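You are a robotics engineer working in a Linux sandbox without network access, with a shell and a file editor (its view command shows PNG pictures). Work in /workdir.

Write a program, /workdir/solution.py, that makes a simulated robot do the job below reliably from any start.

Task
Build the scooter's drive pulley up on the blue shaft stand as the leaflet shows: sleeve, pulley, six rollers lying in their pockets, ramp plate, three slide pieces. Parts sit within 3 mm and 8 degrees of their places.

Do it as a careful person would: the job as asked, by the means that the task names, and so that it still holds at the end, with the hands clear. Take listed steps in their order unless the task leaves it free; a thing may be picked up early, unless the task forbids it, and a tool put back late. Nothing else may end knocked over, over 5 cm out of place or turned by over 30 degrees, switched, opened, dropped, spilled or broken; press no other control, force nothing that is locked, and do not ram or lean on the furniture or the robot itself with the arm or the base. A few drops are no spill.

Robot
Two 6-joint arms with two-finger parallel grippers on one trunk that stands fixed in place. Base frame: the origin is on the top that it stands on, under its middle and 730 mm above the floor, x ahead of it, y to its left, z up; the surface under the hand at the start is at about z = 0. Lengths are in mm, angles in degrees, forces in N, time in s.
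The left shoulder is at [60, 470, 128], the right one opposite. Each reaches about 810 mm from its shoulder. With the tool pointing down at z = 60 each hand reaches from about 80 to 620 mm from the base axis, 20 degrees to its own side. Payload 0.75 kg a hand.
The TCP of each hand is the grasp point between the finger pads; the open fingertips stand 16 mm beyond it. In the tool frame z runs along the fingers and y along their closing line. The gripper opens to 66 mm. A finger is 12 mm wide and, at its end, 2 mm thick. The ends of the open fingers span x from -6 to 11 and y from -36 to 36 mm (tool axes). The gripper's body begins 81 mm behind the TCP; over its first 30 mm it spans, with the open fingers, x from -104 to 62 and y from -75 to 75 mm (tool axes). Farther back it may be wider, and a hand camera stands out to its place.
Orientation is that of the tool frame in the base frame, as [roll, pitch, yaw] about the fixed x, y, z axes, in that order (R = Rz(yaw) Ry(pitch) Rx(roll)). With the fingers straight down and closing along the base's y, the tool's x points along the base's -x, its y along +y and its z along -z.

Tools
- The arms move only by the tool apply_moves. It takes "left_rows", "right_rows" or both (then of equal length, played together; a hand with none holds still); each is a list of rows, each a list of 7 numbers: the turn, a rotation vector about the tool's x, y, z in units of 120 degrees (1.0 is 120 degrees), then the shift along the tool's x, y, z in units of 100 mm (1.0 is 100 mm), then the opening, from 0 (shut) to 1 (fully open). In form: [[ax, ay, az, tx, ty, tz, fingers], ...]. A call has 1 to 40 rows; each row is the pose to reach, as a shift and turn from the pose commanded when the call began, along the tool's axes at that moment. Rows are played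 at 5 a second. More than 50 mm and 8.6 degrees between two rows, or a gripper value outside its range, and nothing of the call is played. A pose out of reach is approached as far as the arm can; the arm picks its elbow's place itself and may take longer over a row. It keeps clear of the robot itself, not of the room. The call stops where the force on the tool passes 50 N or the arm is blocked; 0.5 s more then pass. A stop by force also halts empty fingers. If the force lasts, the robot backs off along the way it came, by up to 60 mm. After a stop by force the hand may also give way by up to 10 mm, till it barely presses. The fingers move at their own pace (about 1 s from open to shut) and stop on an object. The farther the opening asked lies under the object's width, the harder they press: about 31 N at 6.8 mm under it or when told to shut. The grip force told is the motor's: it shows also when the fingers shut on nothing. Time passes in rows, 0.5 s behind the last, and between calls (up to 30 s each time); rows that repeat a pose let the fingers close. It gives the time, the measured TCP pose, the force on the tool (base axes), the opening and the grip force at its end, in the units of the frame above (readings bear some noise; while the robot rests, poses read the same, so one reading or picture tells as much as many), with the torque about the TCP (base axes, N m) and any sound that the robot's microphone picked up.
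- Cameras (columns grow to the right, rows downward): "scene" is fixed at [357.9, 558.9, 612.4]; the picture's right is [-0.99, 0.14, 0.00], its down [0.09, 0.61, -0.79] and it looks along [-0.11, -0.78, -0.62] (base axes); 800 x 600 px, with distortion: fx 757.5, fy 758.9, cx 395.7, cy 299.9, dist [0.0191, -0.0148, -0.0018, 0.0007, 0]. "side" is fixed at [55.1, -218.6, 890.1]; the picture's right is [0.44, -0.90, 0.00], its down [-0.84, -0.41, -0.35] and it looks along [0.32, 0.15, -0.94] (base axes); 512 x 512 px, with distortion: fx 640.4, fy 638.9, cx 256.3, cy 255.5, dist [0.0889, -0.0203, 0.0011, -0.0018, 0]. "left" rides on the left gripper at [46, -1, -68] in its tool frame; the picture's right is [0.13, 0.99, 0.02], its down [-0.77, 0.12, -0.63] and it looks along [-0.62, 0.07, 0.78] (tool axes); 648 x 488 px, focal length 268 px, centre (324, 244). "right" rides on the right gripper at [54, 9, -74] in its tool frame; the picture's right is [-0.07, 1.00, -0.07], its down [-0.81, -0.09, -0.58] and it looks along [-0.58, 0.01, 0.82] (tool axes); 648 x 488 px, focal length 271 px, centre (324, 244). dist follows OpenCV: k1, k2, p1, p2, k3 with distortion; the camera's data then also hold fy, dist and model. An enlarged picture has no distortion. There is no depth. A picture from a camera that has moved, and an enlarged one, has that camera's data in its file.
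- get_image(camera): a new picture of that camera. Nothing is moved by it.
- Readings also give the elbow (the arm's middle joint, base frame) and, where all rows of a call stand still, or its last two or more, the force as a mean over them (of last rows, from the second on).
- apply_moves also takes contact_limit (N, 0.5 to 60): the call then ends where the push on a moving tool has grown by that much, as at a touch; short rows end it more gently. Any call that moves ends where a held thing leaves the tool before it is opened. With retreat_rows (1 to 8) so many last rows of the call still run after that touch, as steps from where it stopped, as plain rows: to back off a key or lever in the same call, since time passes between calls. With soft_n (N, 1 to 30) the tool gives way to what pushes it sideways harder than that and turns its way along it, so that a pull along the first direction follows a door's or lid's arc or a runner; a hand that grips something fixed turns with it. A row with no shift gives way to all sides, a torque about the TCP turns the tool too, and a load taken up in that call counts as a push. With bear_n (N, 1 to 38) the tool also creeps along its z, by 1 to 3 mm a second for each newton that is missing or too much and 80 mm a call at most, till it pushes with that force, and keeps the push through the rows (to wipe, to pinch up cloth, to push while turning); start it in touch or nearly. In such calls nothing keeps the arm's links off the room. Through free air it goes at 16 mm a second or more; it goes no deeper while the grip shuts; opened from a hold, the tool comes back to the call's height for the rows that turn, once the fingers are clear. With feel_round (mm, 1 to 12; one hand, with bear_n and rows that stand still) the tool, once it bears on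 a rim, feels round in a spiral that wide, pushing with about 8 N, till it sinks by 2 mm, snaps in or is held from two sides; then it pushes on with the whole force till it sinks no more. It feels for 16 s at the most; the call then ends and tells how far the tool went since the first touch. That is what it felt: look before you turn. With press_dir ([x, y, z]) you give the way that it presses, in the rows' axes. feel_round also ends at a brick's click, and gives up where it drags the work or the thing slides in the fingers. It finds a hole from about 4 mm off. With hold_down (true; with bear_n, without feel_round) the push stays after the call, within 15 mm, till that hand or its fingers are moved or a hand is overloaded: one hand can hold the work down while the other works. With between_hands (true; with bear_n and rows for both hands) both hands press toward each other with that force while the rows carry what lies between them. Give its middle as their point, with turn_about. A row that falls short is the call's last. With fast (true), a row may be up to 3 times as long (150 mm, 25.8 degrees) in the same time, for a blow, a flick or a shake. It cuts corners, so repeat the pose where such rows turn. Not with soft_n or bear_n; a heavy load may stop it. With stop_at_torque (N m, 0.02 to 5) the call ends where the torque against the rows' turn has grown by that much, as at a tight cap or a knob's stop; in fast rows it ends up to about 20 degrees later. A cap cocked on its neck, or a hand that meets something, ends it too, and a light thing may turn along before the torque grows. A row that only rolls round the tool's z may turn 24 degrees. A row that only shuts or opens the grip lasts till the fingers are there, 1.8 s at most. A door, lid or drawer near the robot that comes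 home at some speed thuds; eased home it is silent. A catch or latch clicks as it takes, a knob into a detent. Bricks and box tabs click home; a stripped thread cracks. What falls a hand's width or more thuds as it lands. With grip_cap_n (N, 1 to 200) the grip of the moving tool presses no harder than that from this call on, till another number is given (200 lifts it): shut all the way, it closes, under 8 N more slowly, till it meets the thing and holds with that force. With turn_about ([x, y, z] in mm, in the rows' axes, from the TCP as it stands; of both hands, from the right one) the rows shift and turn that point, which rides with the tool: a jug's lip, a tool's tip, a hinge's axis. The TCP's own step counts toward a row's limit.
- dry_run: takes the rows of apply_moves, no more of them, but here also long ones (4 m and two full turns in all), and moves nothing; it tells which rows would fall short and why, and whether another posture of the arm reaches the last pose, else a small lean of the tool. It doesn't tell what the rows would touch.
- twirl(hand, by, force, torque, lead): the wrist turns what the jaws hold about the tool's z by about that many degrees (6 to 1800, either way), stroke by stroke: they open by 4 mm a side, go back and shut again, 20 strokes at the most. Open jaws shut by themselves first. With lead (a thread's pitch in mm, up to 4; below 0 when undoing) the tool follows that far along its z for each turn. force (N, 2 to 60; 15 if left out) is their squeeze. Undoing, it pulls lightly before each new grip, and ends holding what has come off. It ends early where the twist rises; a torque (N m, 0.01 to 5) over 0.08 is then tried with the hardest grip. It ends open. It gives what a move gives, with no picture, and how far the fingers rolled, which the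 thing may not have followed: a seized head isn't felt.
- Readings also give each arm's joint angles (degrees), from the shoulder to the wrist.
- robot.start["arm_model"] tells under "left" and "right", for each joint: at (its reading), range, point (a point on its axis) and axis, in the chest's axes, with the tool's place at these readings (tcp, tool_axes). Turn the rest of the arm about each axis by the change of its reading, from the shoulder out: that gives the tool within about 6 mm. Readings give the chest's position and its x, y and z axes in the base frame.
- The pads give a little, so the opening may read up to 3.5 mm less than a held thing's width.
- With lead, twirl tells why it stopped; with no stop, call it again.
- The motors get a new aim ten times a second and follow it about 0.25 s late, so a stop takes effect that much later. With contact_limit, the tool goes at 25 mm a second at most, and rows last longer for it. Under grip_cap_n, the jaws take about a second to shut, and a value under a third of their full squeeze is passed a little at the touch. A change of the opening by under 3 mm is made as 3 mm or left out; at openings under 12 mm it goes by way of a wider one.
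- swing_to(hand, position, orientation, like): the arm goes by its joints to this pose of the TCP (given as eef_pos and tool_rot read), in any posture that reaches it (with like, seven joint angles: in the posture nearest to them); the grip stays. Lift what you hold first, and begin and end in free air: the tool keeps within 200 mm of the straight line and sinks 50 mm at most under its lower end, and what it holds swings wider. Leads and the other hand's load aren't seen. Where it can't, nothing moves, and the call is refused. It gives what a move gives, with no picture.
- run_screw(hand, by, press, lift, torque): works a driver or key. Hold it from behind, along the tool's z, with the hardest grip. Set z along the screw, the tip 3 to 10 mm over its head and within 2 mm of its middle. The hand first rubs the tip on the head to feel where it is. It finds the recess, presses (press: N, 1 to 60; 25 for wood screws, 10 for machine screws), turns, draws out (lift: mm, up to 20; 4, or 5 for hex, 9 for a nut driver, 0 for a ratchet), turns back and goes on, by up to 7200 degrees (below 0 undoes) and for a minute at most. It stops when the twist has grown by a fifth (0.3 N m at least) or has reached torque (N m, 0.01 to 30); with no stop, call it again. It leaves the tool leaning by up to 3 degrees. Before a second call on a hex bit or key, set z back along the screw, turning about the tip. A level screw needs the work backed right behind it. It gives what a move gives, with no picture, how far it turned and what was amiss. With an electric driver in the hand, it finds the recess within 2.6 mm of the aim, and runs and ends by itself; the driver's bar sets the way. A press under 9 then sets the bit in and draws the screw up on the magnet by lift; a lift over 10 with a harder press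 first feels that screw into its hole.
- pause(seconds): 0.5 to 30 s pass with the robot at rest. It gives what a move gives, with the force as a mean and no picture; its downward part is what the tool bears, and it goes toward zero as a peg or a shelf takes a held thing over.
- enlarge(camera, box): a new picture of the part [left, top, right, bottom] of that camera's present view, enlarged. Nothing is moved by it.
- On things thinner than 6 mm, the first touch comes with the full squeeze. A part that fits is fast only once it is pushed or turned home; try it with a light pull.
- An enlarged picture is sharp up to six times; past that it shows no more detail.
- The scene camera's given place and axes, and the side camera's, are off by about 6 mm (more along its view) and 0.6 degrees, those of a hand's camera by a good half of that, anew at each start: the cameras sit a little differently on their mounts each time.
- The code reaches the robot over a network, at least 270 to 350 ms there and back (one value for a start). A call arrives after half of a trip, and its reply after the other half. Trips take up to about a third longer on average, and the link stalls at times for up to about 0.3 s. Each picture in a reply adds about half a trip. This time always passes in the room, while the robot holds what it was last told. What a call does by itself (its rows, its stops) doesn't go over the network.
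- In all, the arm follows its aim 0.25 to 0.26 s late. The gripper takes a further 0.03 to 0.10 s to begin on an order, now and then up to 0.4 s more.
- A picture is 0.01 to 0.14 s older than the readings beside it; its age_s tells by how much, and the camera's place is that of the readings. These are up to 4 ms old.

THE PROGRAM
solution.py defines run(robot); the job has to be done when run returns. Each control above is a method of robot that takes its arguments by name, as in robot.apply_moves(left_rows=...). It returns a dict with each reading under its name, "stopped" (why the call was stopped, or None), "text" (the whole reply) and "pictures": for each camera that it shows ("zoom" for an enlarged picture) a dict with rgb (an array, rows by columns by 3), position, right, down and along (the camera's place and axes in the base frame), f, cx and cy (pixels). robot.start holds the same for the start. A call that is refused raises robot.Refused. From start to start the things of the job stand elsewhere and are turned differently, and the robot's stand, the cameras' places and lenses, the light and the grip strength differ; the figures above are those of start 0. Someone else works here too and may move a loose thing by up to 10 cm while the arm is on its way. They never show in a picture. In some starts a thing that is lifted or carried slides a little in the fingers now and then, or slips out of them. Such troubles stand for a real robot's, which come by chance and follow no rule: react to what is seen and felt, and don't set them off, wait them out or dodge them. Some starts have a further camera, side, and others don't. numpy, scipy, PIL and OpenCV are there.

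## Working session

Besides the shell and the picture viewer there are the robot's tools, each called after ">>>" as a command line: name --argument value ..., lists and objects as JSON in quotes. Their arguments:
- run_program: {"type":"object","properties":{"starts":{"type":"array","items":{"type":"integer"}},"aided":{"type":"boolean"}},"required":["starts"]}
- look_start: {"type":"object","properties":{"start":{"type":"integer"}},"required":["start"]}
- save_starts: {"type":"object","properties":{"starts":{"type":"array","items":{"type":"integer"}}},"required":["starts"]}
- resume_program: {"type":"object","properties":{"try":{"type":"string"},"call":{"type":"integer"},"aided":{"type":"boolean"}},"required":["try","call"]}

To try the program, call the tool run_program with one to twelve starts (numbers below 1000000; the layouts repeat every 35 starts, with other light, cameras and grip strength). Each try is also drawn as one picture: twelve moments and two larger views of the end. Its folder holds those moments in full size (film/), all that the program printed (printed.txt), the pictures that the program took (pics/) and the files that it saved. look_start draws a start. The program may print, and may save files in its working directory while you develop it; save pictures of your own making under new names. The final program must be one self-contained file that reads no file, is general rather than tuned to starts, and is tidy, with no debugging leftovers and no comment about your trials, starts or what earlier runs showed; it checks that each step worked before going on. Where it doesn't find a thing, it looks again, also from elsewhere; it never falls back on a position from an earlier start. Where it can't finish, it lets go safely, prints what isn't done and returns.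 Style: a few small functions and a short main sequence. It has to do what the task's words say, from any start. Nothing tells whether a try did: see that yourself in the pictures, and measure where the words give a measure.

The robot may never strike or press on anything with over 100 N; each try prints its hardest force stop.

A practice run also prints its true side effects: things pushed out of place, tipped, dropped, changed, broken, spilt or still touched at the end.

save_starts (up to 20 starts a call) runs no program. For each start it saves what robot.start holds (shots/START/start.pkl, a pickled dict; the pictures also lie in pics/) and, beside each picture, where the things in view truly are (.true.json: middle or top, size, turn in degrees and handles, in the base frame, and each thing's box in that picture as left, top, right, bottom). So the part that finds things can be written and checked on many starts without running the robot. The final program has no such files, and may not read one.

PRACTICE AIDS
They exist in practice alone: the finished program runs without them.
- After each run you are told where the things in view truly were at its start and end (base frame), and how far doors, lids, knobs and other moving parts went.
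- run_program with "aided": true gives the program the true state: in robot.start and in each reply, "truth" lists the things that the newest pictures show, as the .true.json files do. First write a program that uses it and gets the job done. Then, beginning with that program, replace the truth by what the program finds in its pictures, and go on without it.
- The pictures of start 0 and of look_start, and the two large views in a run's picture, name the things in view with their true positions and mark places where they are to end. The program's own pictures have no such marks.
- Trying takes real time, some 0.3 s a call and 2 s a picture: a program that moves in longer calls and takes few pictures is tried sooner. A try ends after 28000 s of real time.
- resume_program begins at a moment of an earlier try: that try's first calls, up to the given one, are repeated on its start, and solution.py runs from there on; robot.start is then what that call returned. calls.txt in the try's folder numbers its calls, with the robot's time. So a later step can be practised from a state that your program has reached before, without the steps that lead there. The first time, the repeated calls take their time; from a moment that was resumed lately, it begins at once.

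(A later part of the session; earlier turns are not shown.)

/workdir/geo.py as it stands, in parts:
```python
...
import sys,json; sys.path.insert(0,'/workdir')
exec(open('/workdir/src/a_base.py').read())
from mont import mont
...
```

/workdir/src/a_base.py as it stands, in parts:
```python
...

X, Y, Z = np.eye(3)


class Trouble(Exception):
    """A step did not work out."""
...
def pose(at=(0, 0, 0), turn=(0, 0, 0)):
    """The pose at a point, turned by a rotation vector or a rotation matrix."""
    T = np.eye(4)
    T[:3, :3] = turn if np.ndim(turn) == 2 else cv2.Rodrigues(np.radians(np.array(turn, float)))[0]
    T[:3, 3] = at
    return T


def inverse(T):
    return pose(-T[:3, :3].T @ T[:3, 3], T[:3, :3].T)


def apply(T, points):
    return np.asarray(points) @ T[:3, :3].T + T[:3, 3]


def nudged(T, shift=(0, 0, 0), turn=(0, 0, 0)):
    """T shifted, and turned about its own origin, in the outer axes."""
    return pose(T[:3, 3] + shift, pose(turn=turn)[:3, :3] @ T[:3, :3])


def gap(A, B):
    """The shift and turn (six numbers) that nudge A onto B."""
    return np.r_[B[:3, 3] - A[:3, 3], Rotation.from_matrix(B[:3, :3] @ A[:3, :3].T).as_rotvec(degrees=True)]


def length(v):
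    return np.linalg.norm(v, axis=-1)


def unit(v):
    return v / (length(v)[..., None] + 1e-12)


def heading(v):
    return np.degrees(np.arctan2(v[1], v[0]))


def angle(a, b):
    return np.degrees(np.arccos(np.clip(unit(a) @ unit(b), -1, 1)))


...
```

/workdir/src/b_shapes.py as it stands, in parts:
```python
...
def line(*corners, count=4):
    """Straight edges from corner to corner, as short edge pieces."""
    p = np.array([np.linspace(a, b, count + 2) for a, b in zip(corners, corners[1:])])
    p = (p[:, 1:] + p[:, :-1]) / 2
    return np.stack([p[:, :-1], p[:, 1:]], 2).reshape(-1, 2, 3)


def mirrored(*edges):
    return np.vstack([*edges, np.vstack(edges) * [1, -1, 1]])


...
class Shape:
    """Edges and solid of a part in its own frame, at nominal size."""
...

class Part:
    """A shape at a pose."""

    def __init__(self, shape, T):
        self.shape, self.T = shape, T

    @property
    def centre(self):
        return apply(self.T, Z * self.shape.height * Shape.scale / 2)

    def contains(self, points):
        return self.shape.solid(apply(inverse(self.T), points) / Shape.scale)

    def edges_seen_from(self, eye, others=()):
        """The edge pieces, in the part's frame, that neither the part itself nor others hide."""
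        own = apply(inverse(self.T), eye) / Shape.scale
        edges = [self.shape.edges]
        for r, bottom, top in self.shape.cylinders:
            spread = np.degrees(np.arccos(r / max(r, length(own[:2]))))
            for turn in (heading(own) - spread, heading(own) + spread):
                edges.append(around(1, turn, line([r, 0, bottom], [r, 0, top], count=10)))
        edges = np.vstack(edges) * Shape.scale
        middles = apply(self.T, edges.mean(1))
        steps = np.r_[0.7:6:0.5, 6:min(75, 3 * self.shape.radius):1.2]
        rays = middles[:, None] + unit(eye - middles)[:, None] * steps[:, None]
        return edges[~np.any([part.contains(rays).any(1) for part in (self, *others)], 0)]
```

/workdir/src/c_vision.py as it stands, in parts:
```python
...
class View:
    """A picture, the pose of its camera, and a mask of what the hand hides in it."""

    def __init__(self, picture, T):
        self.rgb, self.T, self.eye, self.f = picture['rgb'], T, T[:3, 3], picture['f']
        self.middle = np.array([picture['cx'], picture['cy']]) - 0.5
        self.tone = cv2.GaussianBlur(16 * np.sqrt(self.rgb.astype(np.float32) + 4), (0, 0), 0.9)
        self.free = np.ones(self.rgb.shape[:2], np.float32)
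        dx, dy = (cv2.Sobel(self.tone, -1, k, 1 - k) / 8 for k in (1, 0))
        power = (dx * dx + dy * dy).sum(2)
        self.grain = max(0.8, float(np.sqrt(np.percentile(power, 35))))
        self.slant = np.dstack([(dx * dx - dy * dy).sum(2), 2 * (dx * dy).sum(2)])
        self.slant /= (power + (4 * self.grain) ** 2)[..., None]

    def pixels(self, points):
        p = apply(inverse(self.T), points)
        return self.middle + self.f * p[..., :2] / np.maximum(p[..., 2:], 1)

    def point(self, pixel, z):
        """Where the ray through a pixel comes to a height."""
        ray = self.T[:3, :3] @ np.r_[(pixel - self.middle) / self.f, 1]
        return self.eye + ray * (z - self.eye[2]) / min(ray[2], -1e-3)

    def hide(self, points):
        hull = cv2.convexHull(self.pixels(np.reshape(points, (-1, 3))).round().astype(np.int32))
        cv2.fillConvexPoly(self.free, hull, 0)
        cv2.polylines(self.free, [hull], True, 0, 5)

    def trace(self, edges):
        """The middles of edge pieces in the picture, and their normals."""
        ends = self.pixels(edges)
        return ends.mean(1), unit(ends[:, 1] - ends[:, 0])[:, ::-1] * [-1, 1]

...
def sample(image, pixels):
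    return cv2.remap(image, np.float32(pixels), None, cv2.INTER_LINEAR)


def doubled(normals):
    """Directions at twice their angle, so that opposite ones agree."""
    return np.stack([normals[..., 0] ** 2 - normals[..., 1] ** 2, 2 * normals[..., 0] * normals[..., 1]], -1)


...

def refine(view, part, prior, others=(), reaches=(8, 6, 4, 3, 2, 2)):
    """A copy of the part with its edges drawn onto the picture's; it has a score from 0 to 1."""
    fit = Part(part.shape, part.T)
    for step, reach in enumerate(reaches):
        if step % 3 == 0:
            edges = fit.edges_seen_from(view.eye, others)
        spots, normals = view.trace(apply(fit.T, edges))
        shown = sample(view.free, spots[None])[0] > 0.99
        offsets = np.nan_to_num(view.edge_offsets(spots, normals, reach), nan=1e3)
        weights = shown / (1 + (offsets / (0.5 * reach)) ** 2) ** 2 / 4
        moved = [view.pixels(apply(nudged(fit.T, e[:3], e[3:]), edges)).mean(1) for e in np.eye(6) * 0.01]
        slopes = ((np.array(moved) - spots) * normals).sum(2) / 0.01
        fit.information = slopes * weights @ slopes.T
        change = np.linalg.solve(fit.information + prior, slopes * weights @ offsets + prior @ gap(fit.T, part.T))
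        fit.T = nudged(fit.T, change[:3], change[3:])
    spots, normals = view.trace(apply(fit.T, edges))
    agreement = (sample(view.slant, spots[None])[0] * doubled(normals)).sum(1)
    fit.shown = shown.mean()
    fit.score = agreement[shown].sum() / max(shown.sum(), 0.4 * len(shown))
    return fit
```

View /workdir/v/a.png

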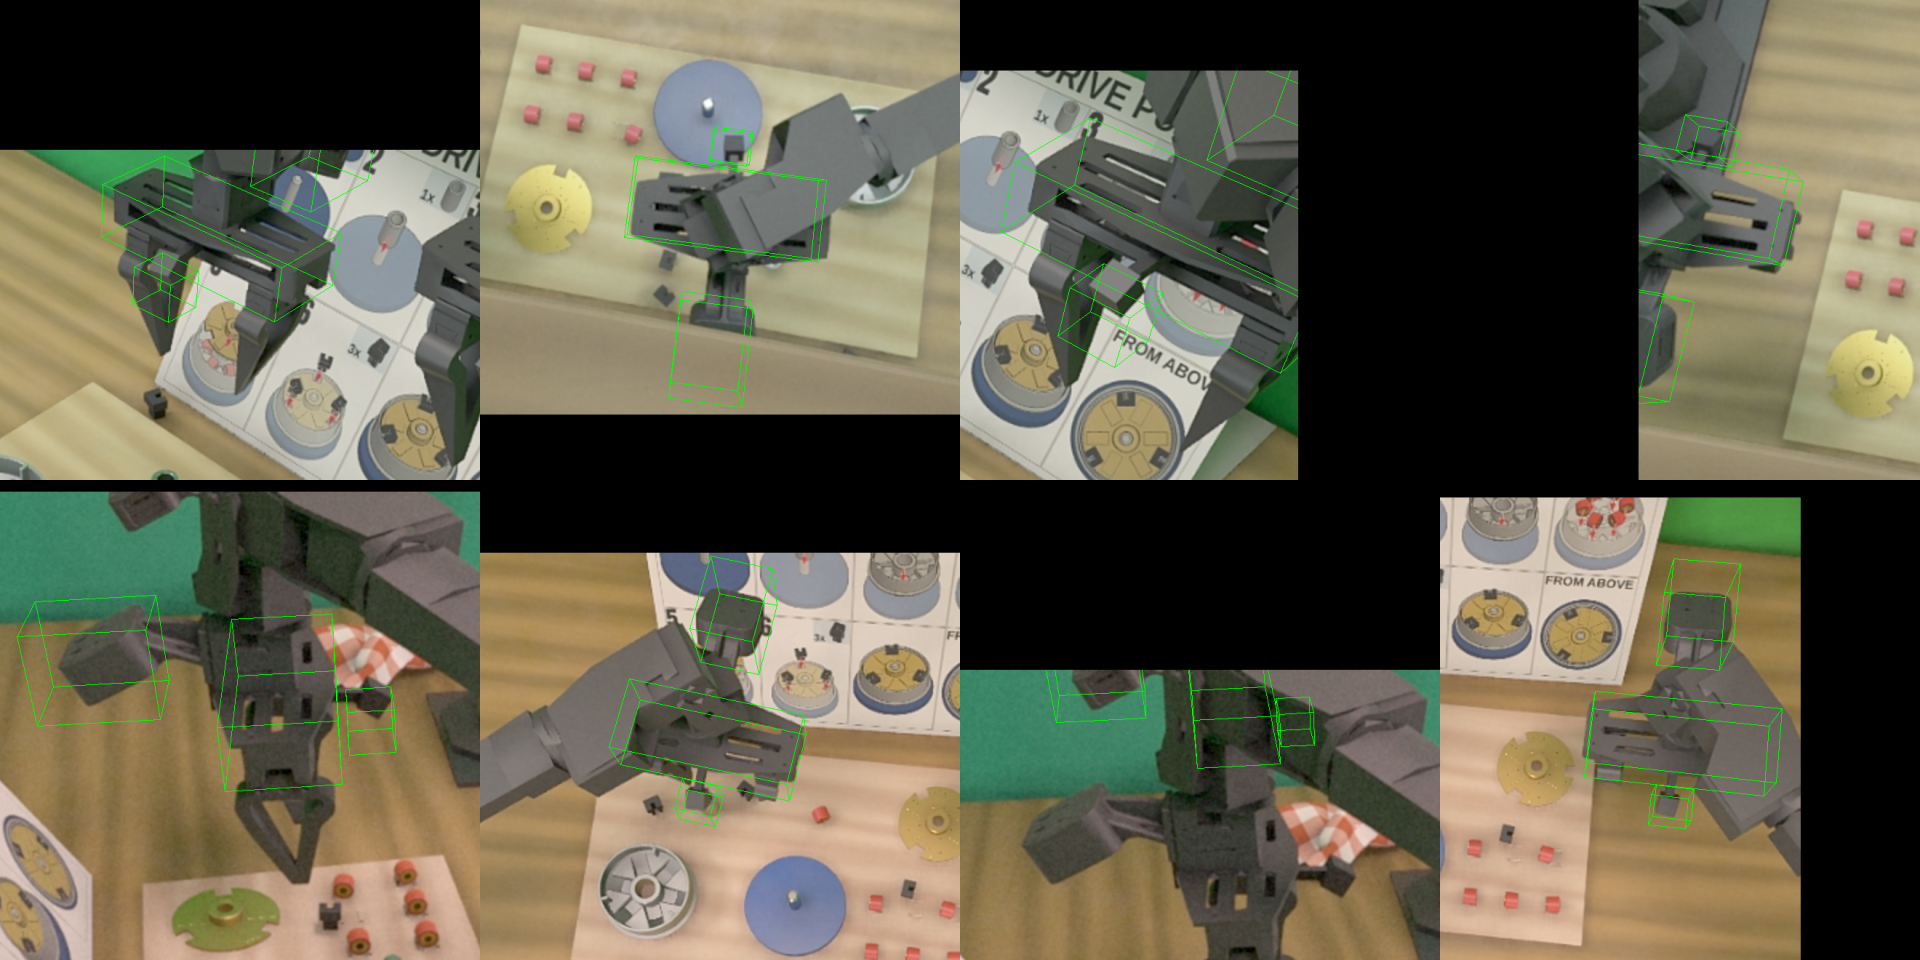

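```bash
cd /workdir && python3 - <<'E'
import re
s=open('src/b_shapes.py').read()
s=s.replace('''class Part:
''','''class Leaflet(Shape):
    """The leaning front of the leaflet's tent, from the middle of its lower edge."""
    scale, radius, height = 1.0, 2, 265
    edges = mirrored(line([0, 0, 0], [0, 210, 0], [68, 210, 132], count=25))

    def solid(p):
        return np.zeros(p.shape[:-1], bool)

    def distance(p):
        return np.max([p @ [-0.891, 0, 0.454], abs(p[..., 1]) - 210, p[..., 2] - 265], 0)


def finger(width, rises, margin=0):
    """Corners of a finger's cross sections, at some rises from its tip, in the tool frame."""
    return np.array([[x, width / 2 + y, TIP[2] - h] for h in rises
                     for x in (-3.3 - 0.36 * h - margin, 6.5 + 0.4 * h + margin)
                     for y in (0.1 * h, 2.3 + 0.44 * h + margin)])


class Fingers(Leaflet):
    """The outline of the fully open fingers, in the tool frame."""
    edges = mirrored(line([13, 49, -16], [6.5, 35.1, 16], count=24), line([6.5, 32.85, 16], [-3.3, 32.85, 16], count=10),
                     line([-3.3, 32.85, 16], [-14.85, 36.1, -16], count=24))


class Part:
''').replace("Z * self.shape.height * Shape.scale","Z * self.shape.height * self.shape.scale").replace("/ Shape.scale","/ self.shape.scale").replace("np.vstack(edges) * Shape.scale","np.vstack(edges) * self.shape.scale")
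open('src/b_shapes.py','w').write(s)
s=open('src/a_base.py').read()
s=s.replace("X, Y, Z = np.eye(3)\n","X, Y, Z = np.eye(3)\nTIP = np.array([1.6, 0, 16])    # the middle between the fingertips, in the tool frame\nOPEN = 66\n")
s+='''

def grid(*axes):
    return np.array(list(itertools.product(*axes)), float)
'''
open('src/a_base.py','w').write(s)
s=open('src/c_vision.py').read()
a=s.index("    def __init__(self, picture, T):"); b=s.index("        self.tone =")
s=s[:a]+'''    def __init__(self, rgb, f, middle, T):
        self.rgb, self.f, self.middle, self.T, self.eye = rgb, f, middle, T, T[:3, 3]
'''+s[b:]
s=s.replace('''    def pixels(self, points):''','''    def reduced(self, point, detail):
        """A smaller copy, with so many pixels to the mm at a point."""
        k = min(1, detail * length(point - self.eye) / self.f)
        rgb, free = (cv2.resize(image, None, fx=k, fy=k, interpolation=cv2.INTER_AREA) for image in (self.rgb, self.free))
        view = View(rgb, self.f * k, (self.middle + 0.5) * k - 0.5, self.T)
        view.free = free
        return view

    def pixels(self, points):''')
s=s.replace("return ends.mean(1), unit(ends[:, 1] - ends[:, 0])[:, ::-1] * [-1, 1]","return ends.mean(-2), unit(ends[..., 1, :] - ends[..., 0, :])[..., ::-1] * [-1, 1]")
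s=s.replace('''def refine(''','''def agreement(view, edges, shifts):
    """For each shift of some edges, how well the picture's edges run along them."""
    slant = cv2.GaussianBlur(view.slant * (view.free[..., None] > 0.99), (0, 0), 0.7)
    scores = []
    for some in np.array_split(shifts, len(shifts) // 1000 + 1):
        spots, normals = view.trace(edges + some[:, None, None])
        scores.append((sample(slant, spots) * doubled(normals)).sum(2).mean(1))
    return np.concatenate(scores)


def refine(''')
open('src/c_vision.py','w').write(s)
E
cat > src/e_arm.py <<'E'


# ---------------------------------------------------------------- arms

UPPER_ARM, FOREARM, WRIST, CRANK = 305.94, 300.0, 199.8, 11.31
JOINT_RANGE = np.array([[-170, -50, 30, -120, 12, -171], [170, 67, 165, 120, 123, 171]])
FRICTION = np.array([0.29, 0.7, 0.72, 0.3, 0.1, 0.33])    # how far each moving joint trails its aim
RUN_UP = np.array([0.5, 0.5, 0.8, 0.9, 0.9, 1.0])         # a joint's travel before it runs smoothly
HAND_BODY = np.vstack([grid([-25, 35], [-75, -40, 0, 40, 75], [-81, -111]),
                       grid([-108, -60], [-25, 25], [-95, -145]), grid([40, 66], [-22, 22], [-62, -88])])


def eased(*stops, pace=1.0):
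    """A smooth path of joint angles through some stops, in steps that fit in a row."""
    stops = np.array(stops)
    steps = abs(np.diff(stops, axis=0))
    rows = np.r_[0, np.maximum(steps @ [11, 11, 8, 3.5, 3.5, 0] / 36, steps.sum(1) / 6.5).cumsum()] / pace
    done = (1 - np.cos(np.linspace(0, np.pi, int(1.3 * rows[-1]) + 3)[1:])) / 2
    return np.array([np.interp(done * rows[-1], rows, joint) for joint in stops.T]).T


class Arm:
    """One arm with its gripper and camera. Joint angles and poses are the true, calibrated ones."""

    def __init__(self, robot, side):
        self.robot, self.side = robot, side
        self.shoulder = np.array([60, 470 if side == 'left' else -470, 128])
        self.offsets = np.zeros(6)                        # true joint angles less those read
        self.sag = np.array([0, 0.25, 0.2, 0, 0.1, 0])    # read joint angles less their aims
        self.held = None                                  # the part in the fingers, in the tool frame
        self.read(robot.start)
        self.aim, self.opening = self.motors, OPEN
        camera = robot.start['pictures'][side]
        axes = Rotation.from_matrix(np.transpose([camera[k] for k in ('right', 'down', 'along')])).as_matrix()
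        self.mount = inverse(self.T) @ pose(camera['position'], axes)
        self.f, self.size = camera['f'], np.array(camera['rgb'].shape[1::-1])

    @property
    def q(self):
        return self.motors + self.offsets

    @property
    def T(self):
        return self.forward(self.q)

    def forward(self, q):
        elbow = pose(self.shoulder, Z * q[0]) @ pose(turn=Y * (q[1] + CRANK)) @ pose(Z * UPPER_ARM, Y * (q[2] - CRANK))
        return elbow @ pose(Z * FOREARM, Z * q[3]) @ pose(turn=Y * q[4]) @ pose(Z * WRIST, Z * q[5])

    def joints(self, T):
        wrist = T[:3, 3] - WRIST * T[:3, 2] - self.shoulder
        bend = np.arccos(np.clip((wrist @ wrist - UPPER_ARM ** 2 - FOREARM ** 2) / (2 * UPPER_ARM * FOREARM), -1, 1))
        stoop = angle(wrist, Z) - heading([UPPER_ARM + FOREARM * np.cos(bend), FOREARM * np.sin(bend)])
        q = [heading(wrist), stoop - CRANK, np.degrees(bend) + CRANK]
        R = (inverse(pose(turn=Z * q[0]) @ pose(turn=Y * (q[1] + q[2]))) @ T)[:3, :3]
        return np.array(q + [heading(R[:, 2]), angle(R[:, 2], Z), heading([-R[2, 0], R[2, 1]])])

    def slack(self, T):
        """How many degrees the tightest joint has to spare at a pose; below 0 if out of reach."""
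        motors = self.joints(T) - self.offsets
        return min((motors - JOINT_RANGE[0]).min(), (JOINT_RANGE[1] - motors).min())

    def read(self, reply):
        turn = Rotation.from_euler('xyz', reply[self.side + '_tool_rot'], degrees=True).as_matrix()
        self.motors = self.joints(pose(reply[self.side + '_eef_pos'], turn))
        self.width = reply[self.side + '_gripper_width']

    def send(self, aims):
        """Plays aims for the motors. Tells whether they ran to their end."""
        steps = []
        for a, b in zip([self.aim, *aims], aims):
            step = gap(self.forward(a), self.forward(b))
            steps += list(np.linspace(a, b, int(max(length(step[:3]) / 45, length(step[3:]) / 8.2)) + 2)[1:])
        for some in np.array_split(steps, (len(steps) + 39) // 40):
            moves = [gap(np.eye(4), inverse(self.forward(self.aim)) @ self.forward(aim)) for aim in some]
            rows = [np.r_[move[3:] / 120, move[:3] / 100, self.opening / OPEN].tolist() for move in moves]
            reply = self.robot.apply_moves(**{self.side + '_rows': rows})
            self.read(reply)
            self.aim = self.motors - self.sag if reply['stopped'] else some[-1]
            if reply['stopped']:
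                return False
        return True

    def drive(self, path, free=True):
        """Follows joint angles, aiming ahead by the friction. In free air it learns the sag."""
        at, way, aims = self.q, np.zeros(6), []
        aim = np.clip(self.aim, self.motors - self.sag - FRICTION, self.motors - self.sag + FRICTION)
        for q in path:
            moving = abs(q - at) > 0.03
            way, at = np.where(moving, np.sign(q - at), way), np.where(moving, q, at)
            aim = np.where(moving, q - self.offsets - self.sag + way * FRICTION, aim)
            aims.append(aim)
        if not self.send(aims + [aim]):
            raise Trouble('a move was stopped')
        if free:
            self.sag = self.sag + abs(way) * np.clip(self.q - at, -1.5, 1.5)

    def straight(self, A, B):
        """Joint angles along the straight way between two poses."""
        step = gap(A, B)
        shares = np.linspace(0, 1, int(length(step) / 10) + 2)
        return [self.joints(nudged(A, share * step[:3], share * step[3:])) for share in shares]

    def slide_to(self, T, pace=0.6, free=True):
        self.drive(eased(*self.straight(self.T, T), pace=pace), free)

    def arrive(self, T, side, free=True):
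        """Comes to a pose from one side, with a run-up for each joint so that it ends repeatably."""
        start = nudged(T, side)
        last = self.straight(start, T)
        back = last[0] - np.where(last[-1] < last[0] - 0.03, -RUN_UP, RUN_UP)
        self.drive([*eased(*self.straight(self.T, start), back, pace=0.7), *eased(back, *last, pace=0.4)], free)

    def grip(self, opening):
        self.opening = min(opening, OPEN)
        self.send([self.aim] * 3)

    def look(self, centre=None, radius=0):
        """A view from the hand's camera, enlarged about a ball if one is given."""
        camera = self.T @ self.mount
        if centre is None:
            picture = self.robot.get_image(camera=self.side)['pictures'][self.side]
        else:
            p = apply(inverse(camera), centre)
            half = self.size / 2 * np.clip(2.2 * radius * self.f / max(p[2], 1) / self.size[1], 1 / 6, 1)
            middle = np.clip(self.size / 2 + self.f * p[:2] / max(p[2], 1), half, self.size - half)
            box = np.r_[middle - half, middle + half].round().astype(int).tolist()
            picture = self.robot.enlarge(camera=self.side, box=box)['pictures']['zoom']
        view = View(picture['rgb'], picture['f'], np.array([picture['cx'], picture['cy']]) - 0.5, camera)
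        for side in (1, -1):
            view.hide(apply(self.T, finger(self.width, [0, 75]) * [1, side, 1]))
        return view
E
cat > t/exp1.py <<'E'
import pickle
LOG=[]
def down(at,yaw,lean=0,roll=0): return pose(at,Z*yaw)@pose(turn=Y*(180+lean))@pose(turn=X*roll)
def run(robot):
    L,R=Arm(robot,'left'),Arm(robot,'right')
    rng=np.random.default_rng(1)
    R.drive(eased(R.q,R.joints(down([280,-400,230],0))))
    for A,sg in ((L,1),(R,-1)):
        n=0
        while n<7:
            T=down([rng.uniform(200,300),sg*rng.uniform(-40,90),125],rng.uniform(-180,180),rng.choice([0,0,15,-15]))
            if min(A.slack(T),A.slack(nudged(T,Z*40)))<2: continue
            n+=1
            A.drive(eased(A.q,A.joints(nudged(T,Z*40)))); e=[gap(nudged(T,Z*40),A.T)[:3]]
            for k in range(4):
                A.arrive(T,Z*12); e.append(gap(T,A.T)[:3])
            T2=nudged(T,-Z*5); A.arrive(T2,Z*17,False); e.append(gap(T2,A.T)[:3])
            T3=nudged(T,-Z*15); A.drive(eased(*A.straight(A.T,nudged(A.T,-Z*10)),pace=.3),False); e.append(gap(T3,A.T)[:3])
            print(A.side[0],round(angle(T[:3,2],-Z)),' | '.join('%.1f %.1f %.1f'%tuple(x) for x in e))
        A.drive(eased(A.q,A.joints(down([280,400*sg,230],0))))
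    print(robot.pause(seconds=.5)['time'])
E
cat src/[a-y]_*.py t/exp1.py > solution.py
```

```text
(no output)
```

>>> run_program --starts '[9,15]'

```text
start 9: the program ran to its end; ended at 425 s after 110 calls; force stops 0; side effects: none; picture: runs/010_start9/film.png
truly, at the start (base frame, mm): blue shaft stand middle [226.0, 17.0, 32.0], turned 104.0 degrees; steel sleeve middle [373.0, 110.0, 18.0], turned -159.0 degrees; drive pulley middle [249.0, 194.0, 22.0], turned -116.0 degrees; gold ramp plate middle [360.0, -142.0, 6.0], turned 173.0 degrees; red roller middle [264.0, -63.0, 10.0], turned -10.0 degrees; red roller middle [260.0, -130.0, 10.0], turned 180.0 degrees; red roller middle [260.0, -180.0, 10.0], turned 180.0 degrees; red roller middle [201.0, -80.0, 10.0], turned 180.0 degrees; red roller middle [200.0, -130.0, 10.0], turned 180.0 degrees; red roller middle [200.0, -179.0, 10.0], turned -176.0 degrees; black slide piece middle [393.0, 0.0, 11.0], turned 82.0 degrees; black slide piece middle [462.0, 207.0, 3.0], turned -19.0 degrees; black slide piece middle [430.0, 2.0, 11.0], turned 147.0 degrees; pulley parts board middle [302.0, 29.0, 2.0], turned -91.0 degrees; pulley leaflet middle [585.0, 26.0, 124.0], turned -91.0 degrees
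truly, at the end (base frame, mm): blue shaft stand middle [226.0, 17.0, 32.0], turned 104.0 degrees; steel sleeve middle [373.0, 110.0, 18.0], turned -159.0 degrees; drive pulley middle [249.0, 194.0, 22.0], turned -116.0 degrees; gold ramp plate middle [360.0, -142.0, 6.0], turned 173.0 degrees; red roller middle [264.0, -63.0, 10.0], turned -10.0 degrees; red roller middle [260.0, -130.0, 10.0], turned 180.0 degrees; red roller middle [260.0, -180.0, 10.0], turned 180.0 degrees; red roller middle [201.0, -80.0, 10.0], turned 180.0 degrees; red roller middle [200.0, -130.0, 10.0], turned 180.0 degrees; red roller middle [200.0, -179.0, 10.0], turned -176.0 degrees; black slide piece middle [393.0, 0.0, 11.0], turned 82.0 degrees; black slide piece middle [462.0, 207.0, 3.0], turned -19.0 degrees; black slide piece middle [430.0, 2.0, 11.0], turned 147.0 degrees; red checked napkin middle [136.0, -652.0, 16.0], its own corners [[-9.0, -660.0, 9.0], [116.0, -732.0, -7.0], [262.0, -716.0, -8.0], [205.0, -536.0, -8.0]], 27% lying open; pulley parts board middle [302.0, 29.0, 2.0], turned -91.0 degrees
l 15 -0.7 0.7 1.6 | -0.1 -0.2 -1.1 | 0.3 0.8 -0.7 | -0.7 0.6 -0.1 | 0.4 -0.3 -0.1 | 0.6 0.1 0.5 | 1.2 -0.8 0.9
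l 15 3.0 -1.6 1.8 | -1.4 2.7 -2.3 | 1.3 -0.2 0.8 | -1.4 -0.3 -1.1 | 0.8 -0.4 -0.3 | -1.7 -0.2 1.6 | -2.2 0.3 1.7
l 0 0.4 0.0 3.6 | -1.2 0.8 -3.4 | 0.7 -0.2 0.4 | -0.4 0.2 -0.5 | -0.5 0.3 0.5 | 0.3 0.0 -1.2 | 0.6 -0.1 -2.0
l 0 -0.1 -2.2 1.7 | 0.6 2.6 -2.9 | -0.5 0.2 -1.0 | 0.9 -0.1 1.4 | -0.2 -0.7 -1.0 | -0.6 0.6 -0.7 | 0.3 0.3 0.7
l 15 -0.9 1.2 -0.0 | 1.2 0.2 0.1 | 1.3 -0.1 -0.3 | -2.4 -0.8 0.1 | 0.9 0.4 0.9 | 0.1 0.4 -0.3 | -0.1 0.4 -0.4
l 15 0.0 -3.4 5.2 | -2.5 2.6 -4.1 | 0.2 -0.4 -0.5 | 0.9 1.0 -0.7 | -0.6 -1.2 0.6 | -0.8 0.5 0.1 | 0.0 1.1 0.5
l 0 4.0 -1.0 5.1 | -2.2 1.9 -4.7 | 0.3 0.4 -0.4 | -0.5 0.4 -0.2 | 0.6 -0.3 0.1 | -0.4 0.7 -0.5 | -0.9 0.8 -0.3
r 0 -1.5 5.8 -1.8 | -2.6 -2.4 -3.1 | -0.3 -0.5 -0.2 | 0.4 0.3 -0.2 | 0.4 -1.4 0.5 | 0.5 0.9 -0.6 | 0.9 1.3 -1.2
r 15 1.7 2.6 1.9 | -1.5 -0.9 -3.2 | 0.1 -0.9 -0.4 | -0.2 -0.4 1.2 | -0.1 0.5 -0.6 | 0.4 -0.8 -0.2 | 0.9 -1.4 -0.5
r 0 -1.1 -0.4 1.0 | 0.7 -0.3 1.1 | 1.0 0.3 -0.9 | -0.4 0.5 1.0 | 0.1 -0.8 -1.1 | -0.3 0.8 -0.1 | -0.0 1.4 0.4
r 15 1.2 2.7 2.3 | -0.2 -0.3 -1.6 | -1.7 0.1 1.3 | 0.4 0.0 -0.7 | 0.1 -0.1 0.9 | -1.0 0.9 -2.1 | -1.5 1.3 -0.2
r 15 0.0 -2.1 2.4 | 0.8 -0.2 -1.9 | -0.5 0.6 0.2 | 0.1 -0.3 0.2 | -0.3 -0.2 -0.3 | 0.0 -0.3 1.4 | -0.2 -0.6 2.2
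r 15 1.2 2.8 4.0 | -3.3 -2.1 -3.6 | 1.1 0.5 0.8 | -0.3 -0.3 -0.3 | 1.0 0.8 0.2 | -1.4 -0.7 0.6 | -2.2 -2.1 0.7
r 0 2.6 2.2 2.5 | -2.7 -1.5 -3.6 | 0.7 -1.0 -0.5 | -0.4 1.0 1.3 | -0.3 -0.5 -0.9 | 0.3 -1.1 -1.7 | -0.8 -3.6 -6.3
424.8

start 15: the program ran to its end; ended at 417 s after 110 calls; force stops 0; side effects: none; picture: runs/010_start15/film.png
truly, at the start (base frame, mm): blue shaft stand middle [278.0, -2.0, 31.0], turned -171.0 degrees; steel sleeve middle [380.0, 115.0, 18.0], turned -25.0 degrees; drive pulley middle [267.0, 163.0, 22.0], turned -124.0 degrees; gold ramp plate middle [402.0, -150.0, 7.0], turned 153.0 degrees; red roller middle [389.0, -14.0, 11.0], turned 122.0 degrees; red roller middle [295.0, -93.0, 11.0], turned 3.0 degrees; red roller middle [300.0, -175.0, 11.0], turned -8.0 degrees; red roller middle [239.0, -96.0, 11.0], turned 3.0 degrees; red roller middle [241.0, -143.0, 11.0], turned 3.0 degrees; red roller middle [244.0, -190.0, 11.0], turned -48.0 degrees; black slide piece middle [315.0, -127.0, 12.0], turned -95.0 degrees; black slide piece middle [369.0, 178.0, 12.0], turned -147.0 degrees; black slide piece middle [403.0, 75.0, 12.0], turned 150.0 degrees; pulley parts board middle [327.0, 12.0, 3.0], turned -87.0 degrees; pulley leaflet middle [599.0, -20.0, 126.0], turned -85.0 degrees
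truly, at the end (base frame, mm): blue shaft stand middle [278.0, -2.0, 31.0], turned -171.0 degrees; steel sleeve middle [380.0, 115.0, 18.0], turned -25.0 degrees; drive pulley middle [267.0, 163.0, 22.0], turned -124.0 degrees; gold ramp plate middle [402.0, -150.0, 7.0], turned 153.0 degrees; red roller middle [389.0, -14.0, 11.0], turned 122.0 degrees; red roller middle [295.0, -93.0, 11.0], turned 3.0 degrees; red roller middle [300.0, -175.0, 11.0], turned -8.0 degrees; red roller middle [239.0, -96.0, 11.0], turned 3.0 degrees; red roller middle [241.0, -143.0, 11.0], turned 3.0 degrees; red roller middle [244.0, -190.0, 11.0], turned -48.0 degrees; black slide piece middle [315.0, -127.0, 12.0], turned -95.0 degrees; black slide piece middle [369.0, 178.0, 12.0], turned -147.0 degrees; black slide piece middle [403.0, 75.0, 12.0], turned 150.0 degrees; red checked napkin middle [180.0, -682.0, 18.0], its own corners [[35.0, -694.0, 11.0], [163.0, -762.0, -5.0], [308.0, -741.0, -6.0], [244.0, -563.0, -6.0]], 27% lying open
l 15 -0.9 1.0 0.8 | -0.1 0.2 -1.7 | 1.2 -0.9 1.6 | -1.2 1.7 -1.0 | 0.3 -1.5 1.0 | 0.9 1.1 -1.1 | 0.4 1.1 -2.6
l 15 2.5 -0.8 1.4 | 0.9 2.6 -2.6 | -1.2 0.4 0.5 | 0.1 -0.3 -1.4 | 0.1 -0.7 -0.1 | -0.0 -0.4 1.2 | -1.2 0.6 0.7
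l 0 -0.0 -1.7 3.4 | 0.5 2.5 -4.5 | -0.2 -0.4 0.9 | -1.3 0.8 0.3 | 2.6 -0.2 0.4 | -2.2 -0.5 0.1 | -2.5 0.7 -0.8
l 0 -1.7 -2.6 3.0 | -0.9 2.1 -4.1 | 2.0 0.2 1.1 | -0.3 0.1 -3.1 | -1.2 -0.5 3.8 | 0.5 1.0 -0.4 | 0.6 2.2 -1.2
l 15 -0.1 2.0 -2.1 | 0.1 0.0 0.7 | 0.9 0.1 -1.3 | 0.7 -0.9 1.3 | -0.5 -0.4 -0.7 | -0.0 -0.3 0.5 | 0.2 0.0 1.6
l 15 -0.8 -2.8 7.7 | -1.7 2.6 -6.9 | -0.3 1.2 0.9 | 0.4 -1.7 -0.1 | -1.0 1.1 -0.5 | 0.8 -0.6 0.6 | 1.3 -0.7 -0.0
l 0 2.3 -2.7 6.8 | -1.9 3.6 -6.9 | 0.7 -0.1 0.6 | -0.4 -0.2 0.1 | 0.9 0.9 -0.3 | 0.1 -0.9 -0.2 | 0.4 -1.7 0.8
r 0 2.0 5.1 -3.8 | -3.7 -2.7 -2.3 | 0.1 -0.9 0.2 | 0.8 1.4 -0.7 | -0.6 -0.3 0.5 | -0.2 -0.2 -0.4 | -0.3 -0.5 -1.2
r 15 2.8 0.8 2.3 | -1.9 -1.4 -5.3 | 0.5 -0.5 1.9 | -1.2 0.7 -0.0 | 1.1 -1.0 -0.4 | -0.2 0.0 -5.3 | -0.0 -0.3 -5.4
r 0 -1.9 -0.7 1.5 | 1.8 0.4 0.6 | -0.1 0.4 -0.7 | 0.1 0.4 -0.1 | -0.3 -0.8 -0.4 | 0.4 -0.6 -0.6 | 0.4 -0.9 -0.3
r 15 2.6 2.7 2.6 | -1.4 0.3 0.1 | -0.1 0.3 0.2 | 0.1 -0.2 -0.2 | -0.8 -0.1 -1.1 | -0.4 -0.7 2.5 | -0.5 -1.9 -0.7
r 15 -0.1 -2.7 4.4 | 0.1 0.8 -1.8 | 0.4 -0.6 0.6 | 0.8 -0.1 -0.7 | -0.4 0.4 1.4 | 0.6 -0.2 -0.3 | 0.7 0.7 -1.5
r 15 0.5 3.7 2.7 | -1.7 -3.1 -1.5 | 0.1 0.8 -1.2 | -0.8 -0.1 0.1 | 0.7 -0.5 0.8 | 0.0 -0.5 0.3 | -0.2 -0.7 -0.6
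r 0 3.0 3.5 0.7 | -4.6 -3.2 -5.4 | 0.9 -1.6 -1.5 | -0.9 0.6 1.6 | -0.0 -0.4 -1.1 | -0.3 -0.6 0.8 | -2.1 -1.7 -6.0
417.1
```

```bash
cd /workdir && cat > t/exp1.py <<'E'
import pickle
LOG=[]
def down(at,yaw,lean=0,roll=0): return pose(at,Z*yaw)@pose(turn=Y*(180+lean))@pose(turn=X*roll)
def run(robot):
    A=Arm(robot,'left')
    rng=np.random.default_rng(1)
    T=down([260,60,150],-40); q=A.joints(T); A.drive(eased(A.q,q)); a0=A.aim.copy()
    for amp,n in ((1.5,1),(1.5,3),(1.5,8),(.8,1),(3,-8)):
        for k in range(16):
            w=1 if k%2 else -1
            a=a0+w*amp*np.array([.7,1,1,.7,-1,1])+rng.uniform(-.1,.1,6)
            t=np.linspace(0,1,abs(n)+1)[1:]
            if n<0: t=(1-np.cos(t*np.pi))/2
            A.send([A.aim+(a-A.aim)*u for u in t]+[a])
            LOG.append((amp,n,w,*(A.motors-a)))
    G=np.array(LOG).reshape(5,16,9)[:,2:]
    np.set_printoptions(precision=2,suppress=True,linewidth=200)
    for g in G:
        a,b=g[0::2,3:],g[1::2,3:]; print(g[0,:2],'half',abs(a.mean(0)-b.mean(0))/2,'mid',(a.mean(0)+b.mean(0))/2,'sd',np.sqrt((a.var(0,ddof=1)+b.var(0,ddof=1))/2))
E
cat src/[a-y]_*.py t/exp1.py > solution.py
```

```text
(no output)
```

>>> run_program --starts '[9,15]'

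```text
start 9: the program ran to its end; ended at 166 s after 81 calls; force stops 0; side effects: none; picture: runs/011_start9/film.png
truly, at the start (base frame, mm): blue shaft stand middle [226.0, 17.0, 32.0], turned 104.0 degrees; steel sleeve middle [373.0, 110.0, 18.0], turned -159.0 degrees; drive pulley middle [249.0, 194.0, 22.0], turned -116.0 degrees; gold ramp plate middle [360.0, -142.0, 6.0], turned 173.0 degrees; red roller middle [264.0, -63.0, 10.0], turned -10.0 degrees; red roller middle [260.0, -130.0, 10.0], turned 180.0 degrees; red roller middle [260.0, -180.0, 10.0], turned 180.0 degrees; red roller middle [201.0, -80.0, 10.0], turned 180.0 degrees; red roller middle [200.0, -130.0, 10.0], turned 180.0 degrees; red roller middle [200.0, -179.0, 10.0], turned -176.0 degrees; black slide piece middle [393.0, 0.0, 11.0], turned 82.0 degrees; black slide piece middle [462.0, 207.0, 3.0], turned -19.0 degrees; black slide piece middle [430.0, 2.0, 11.0], turned 147.0 degrees; pulley parts board middle [302.0, 29.0, 2.0], turned -91.0 degrees; pulley leaflet middle [585.0, 26.0, 124.0], turned -91.0 degrees
truly, at the end (base frame, mm): blue shaft stand middle [226.0, 17.0, 32.0], turned 104.0 degrees; steel sleeve middle [373.0, 110.0, 18.0], turned -159.0 degrees; drive pulley middle [249.0, 194.0, 22.0], turned -116.0 degrees; gold ramp plate middle [360.0, -142.0, 6.0], turned 173.0 degrees; red roller middle [264.0, -63.0, 10.0], turned -10.0 degrees; red roller middle [260.0, -130.0, 10.0], turned 180.0 degrees; red roller middle [260.0, -180.0, 10.0], turned 180.0 degrees; red roller middle [201.0, -80.0, 10.0], turned 180.0 degrees; red roller middle [200.0, -130.0, 10.0], turned 180.0 degrees; red roller middle [200.0, -179.0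, 10.0], turned -176.0 degrees; black slide piece middle [393.0, 0.0, 11.0], turned 82.0 degrees; black slide piece middle [462.0, 207.0, 3.0], turned -19.0 degrees; black slide piece middle [430.0, 2.0, 11.0], turned 147.0 degrees; pulley parts board middle [302.0, 29.0, 2.0], turned -91.0 degrees; pulley leaflet middle [585.0, 26.0, 124.0], turned -91.0 degrees
[1.5 1. ] half [0.28 0.61 0.56 0.15 0.21 0.34] mid [-0.1  -0.01  0.24  0.22 -0.15 -0.03] sd [0.1  0.17 0.3  0.16 0.23 0.18]
[1.5 3. ] half [0.3  0.63 0.45 0.2  0.11 0.22] mid [-0.08 -0.1   0.44  0.31 -0.24 -0.02] sd [0.08 0.13 0.17 0.11 0.22 0.17]
[1.5 8. ] half [0.29 0.7  0.33 0.2  0.02 0.19] mid [-0.12 -0.1   0.33  0.23 -0.06 -0.12] sd [0.04 0.1  0.18 0.12 0.19 0.19]
[0.8 1. ] half [0.29 0.65 0.46 0.23 0.04 0.3 ] mid [-0.11 -0.33  0.68  0.23 -0.25 -0.04] sd [0.12 0.16 0.26 0.11 0.19 0.2 ]
[ 3. -8.] half [0.28 0.58 0.46 0.27 0.04 0.26] mid [-0.08 -0.17  0.43  0.26 -0.16  0.  ] sd [0.08 0.11 0.16 0.09 0.13 0.16]

start 15: the program ran to its end; ended at 161 s after 81 calls; force stops 0; side effects: none; picture: runs/011_start15/film.png
truly, at the start (base frame, mm): blue shaft stand middle [278.0, -2.0, 31.0], turned -171.0 degrees; steel sleeve middle [380.0, 115.0, 18.0], turned -25.0 degrees; drive pulley middle [267.0, 163.0, 22.0], turned -124.0 degrees; gold ramp plate middle [402.0, -150.0, 7.0], turned 153.0 degrees; red roller middle [389.0, -14.0, 11.0], turned 122.0 degrees; red roller middle [295.0, -93.0, 11.0], turned 3.0 degrees; red roller middle [300.0, -175.0, 11.0], turned -8.0 degrees; red roller middle [239.0, -96.0, 11.0], turned 3.0 degrees; red roller middle [241.0, -143.0, 11.0], turned 3.0 degrees; red roller middle [244.0, -190.0, 11.0], turned -48.0 degrees; black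 slide piece middle [315.0, -127.0, 12.0], turned -95.0 degrees; black slide piece middle [369.0, 178.0, 12.0], turned -147.0 degrees; black slide piece middle [403.0, 75.0, 12.0], turned 150.0 degrees; pulley parts board middle [327.0, 12.0, 3.0], turned -87.0 degrees; pulley leaflet middle [599.0, -20.0, 126.0], turned -85.0 degrees
truly, at the end (base frame, mm): blue shaft stand middle [278.0, -2.0, 31.0], turned -171.0 degrees; steel sleeve middle [380.0, 115.0, 18.0], turned -25.0 degrees; drive pulley middle [267.0, 163.0, 22.0], turned -124.0 degrees; gold ramp plate middle [402.0, -150.0, 7.0], turned 153.0 degrees; red roller middle [389.0, -14.0, 11.0], turned 122.0 degrees; red roller middle [295.0, -93.0, 11.0], turned 3.0 degrees; red roller middle [300.0, -175.0, 11.0], turned -8.0 degrees; red roller middle [239.0, -96.0, 11.0], turned 3.0 degrees; red roller middle [241.0, -143.0, 11.0], turned 3.0 degrees; red roller middle [244.0, -190.0, 11.0], turned -48.0 degrees; black slide piece middle [315.0, -127.0, 12.0], turned -95.0 degrees; black slide piece middle [369.0, 178.0, 12.0], turned -147.0 degrees; black slide piece middle [403.0, 75.0, 12.0], turned 150.0 degrees; pulley parts board middle [327.0, 12.0, 3.0], turned -87.0 degrees; pulley leaflet middle [599.0, -20.0, 126.0], turned -85.0 degrees
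[1.5 1. ] half [0.14 0.67 0.43 0.16 0.02 0.21] mid [-0.27  0.15  0.13  0.36 -0.06 -0.29] sd [0.14 0.23 0.3  0.09 0.23 0.19]
[1.5 3. ] half [0.15 0.75 0.33 0.16 0.06 0.16] mid [-0.12 -0.05  0.35  0.38 -0.13 -0.2 ] sd [0.13 0.18 0.27 0.09 0.26 0.18]
[1.5 8. ] half [0.23 0.75 0.25 0.13 0.03 0.27] mid [-0.16  0.15  0.05  0.3   0.07 -0.22] sd [0.14 0.19 0.37 0.1  0.21 0.19]
[0.8 1. ] half [0.2  0.74 0.37 0.12 0.07 0.2 ] mid [-0.18  0.19 -0.1   0.31  0.11 -0.23] sd [0.2  0.16 0.36 0.15 0.24 0.24]
[ 3. -8.] half [0.24 0.75 0.26 0.12 0.03 0.3 ] mid [-0.09  0.02  0.17  0.29 -0.16 -0.18] sd [0.06 0.18 0.16 0.09 0.22 0.08]
```

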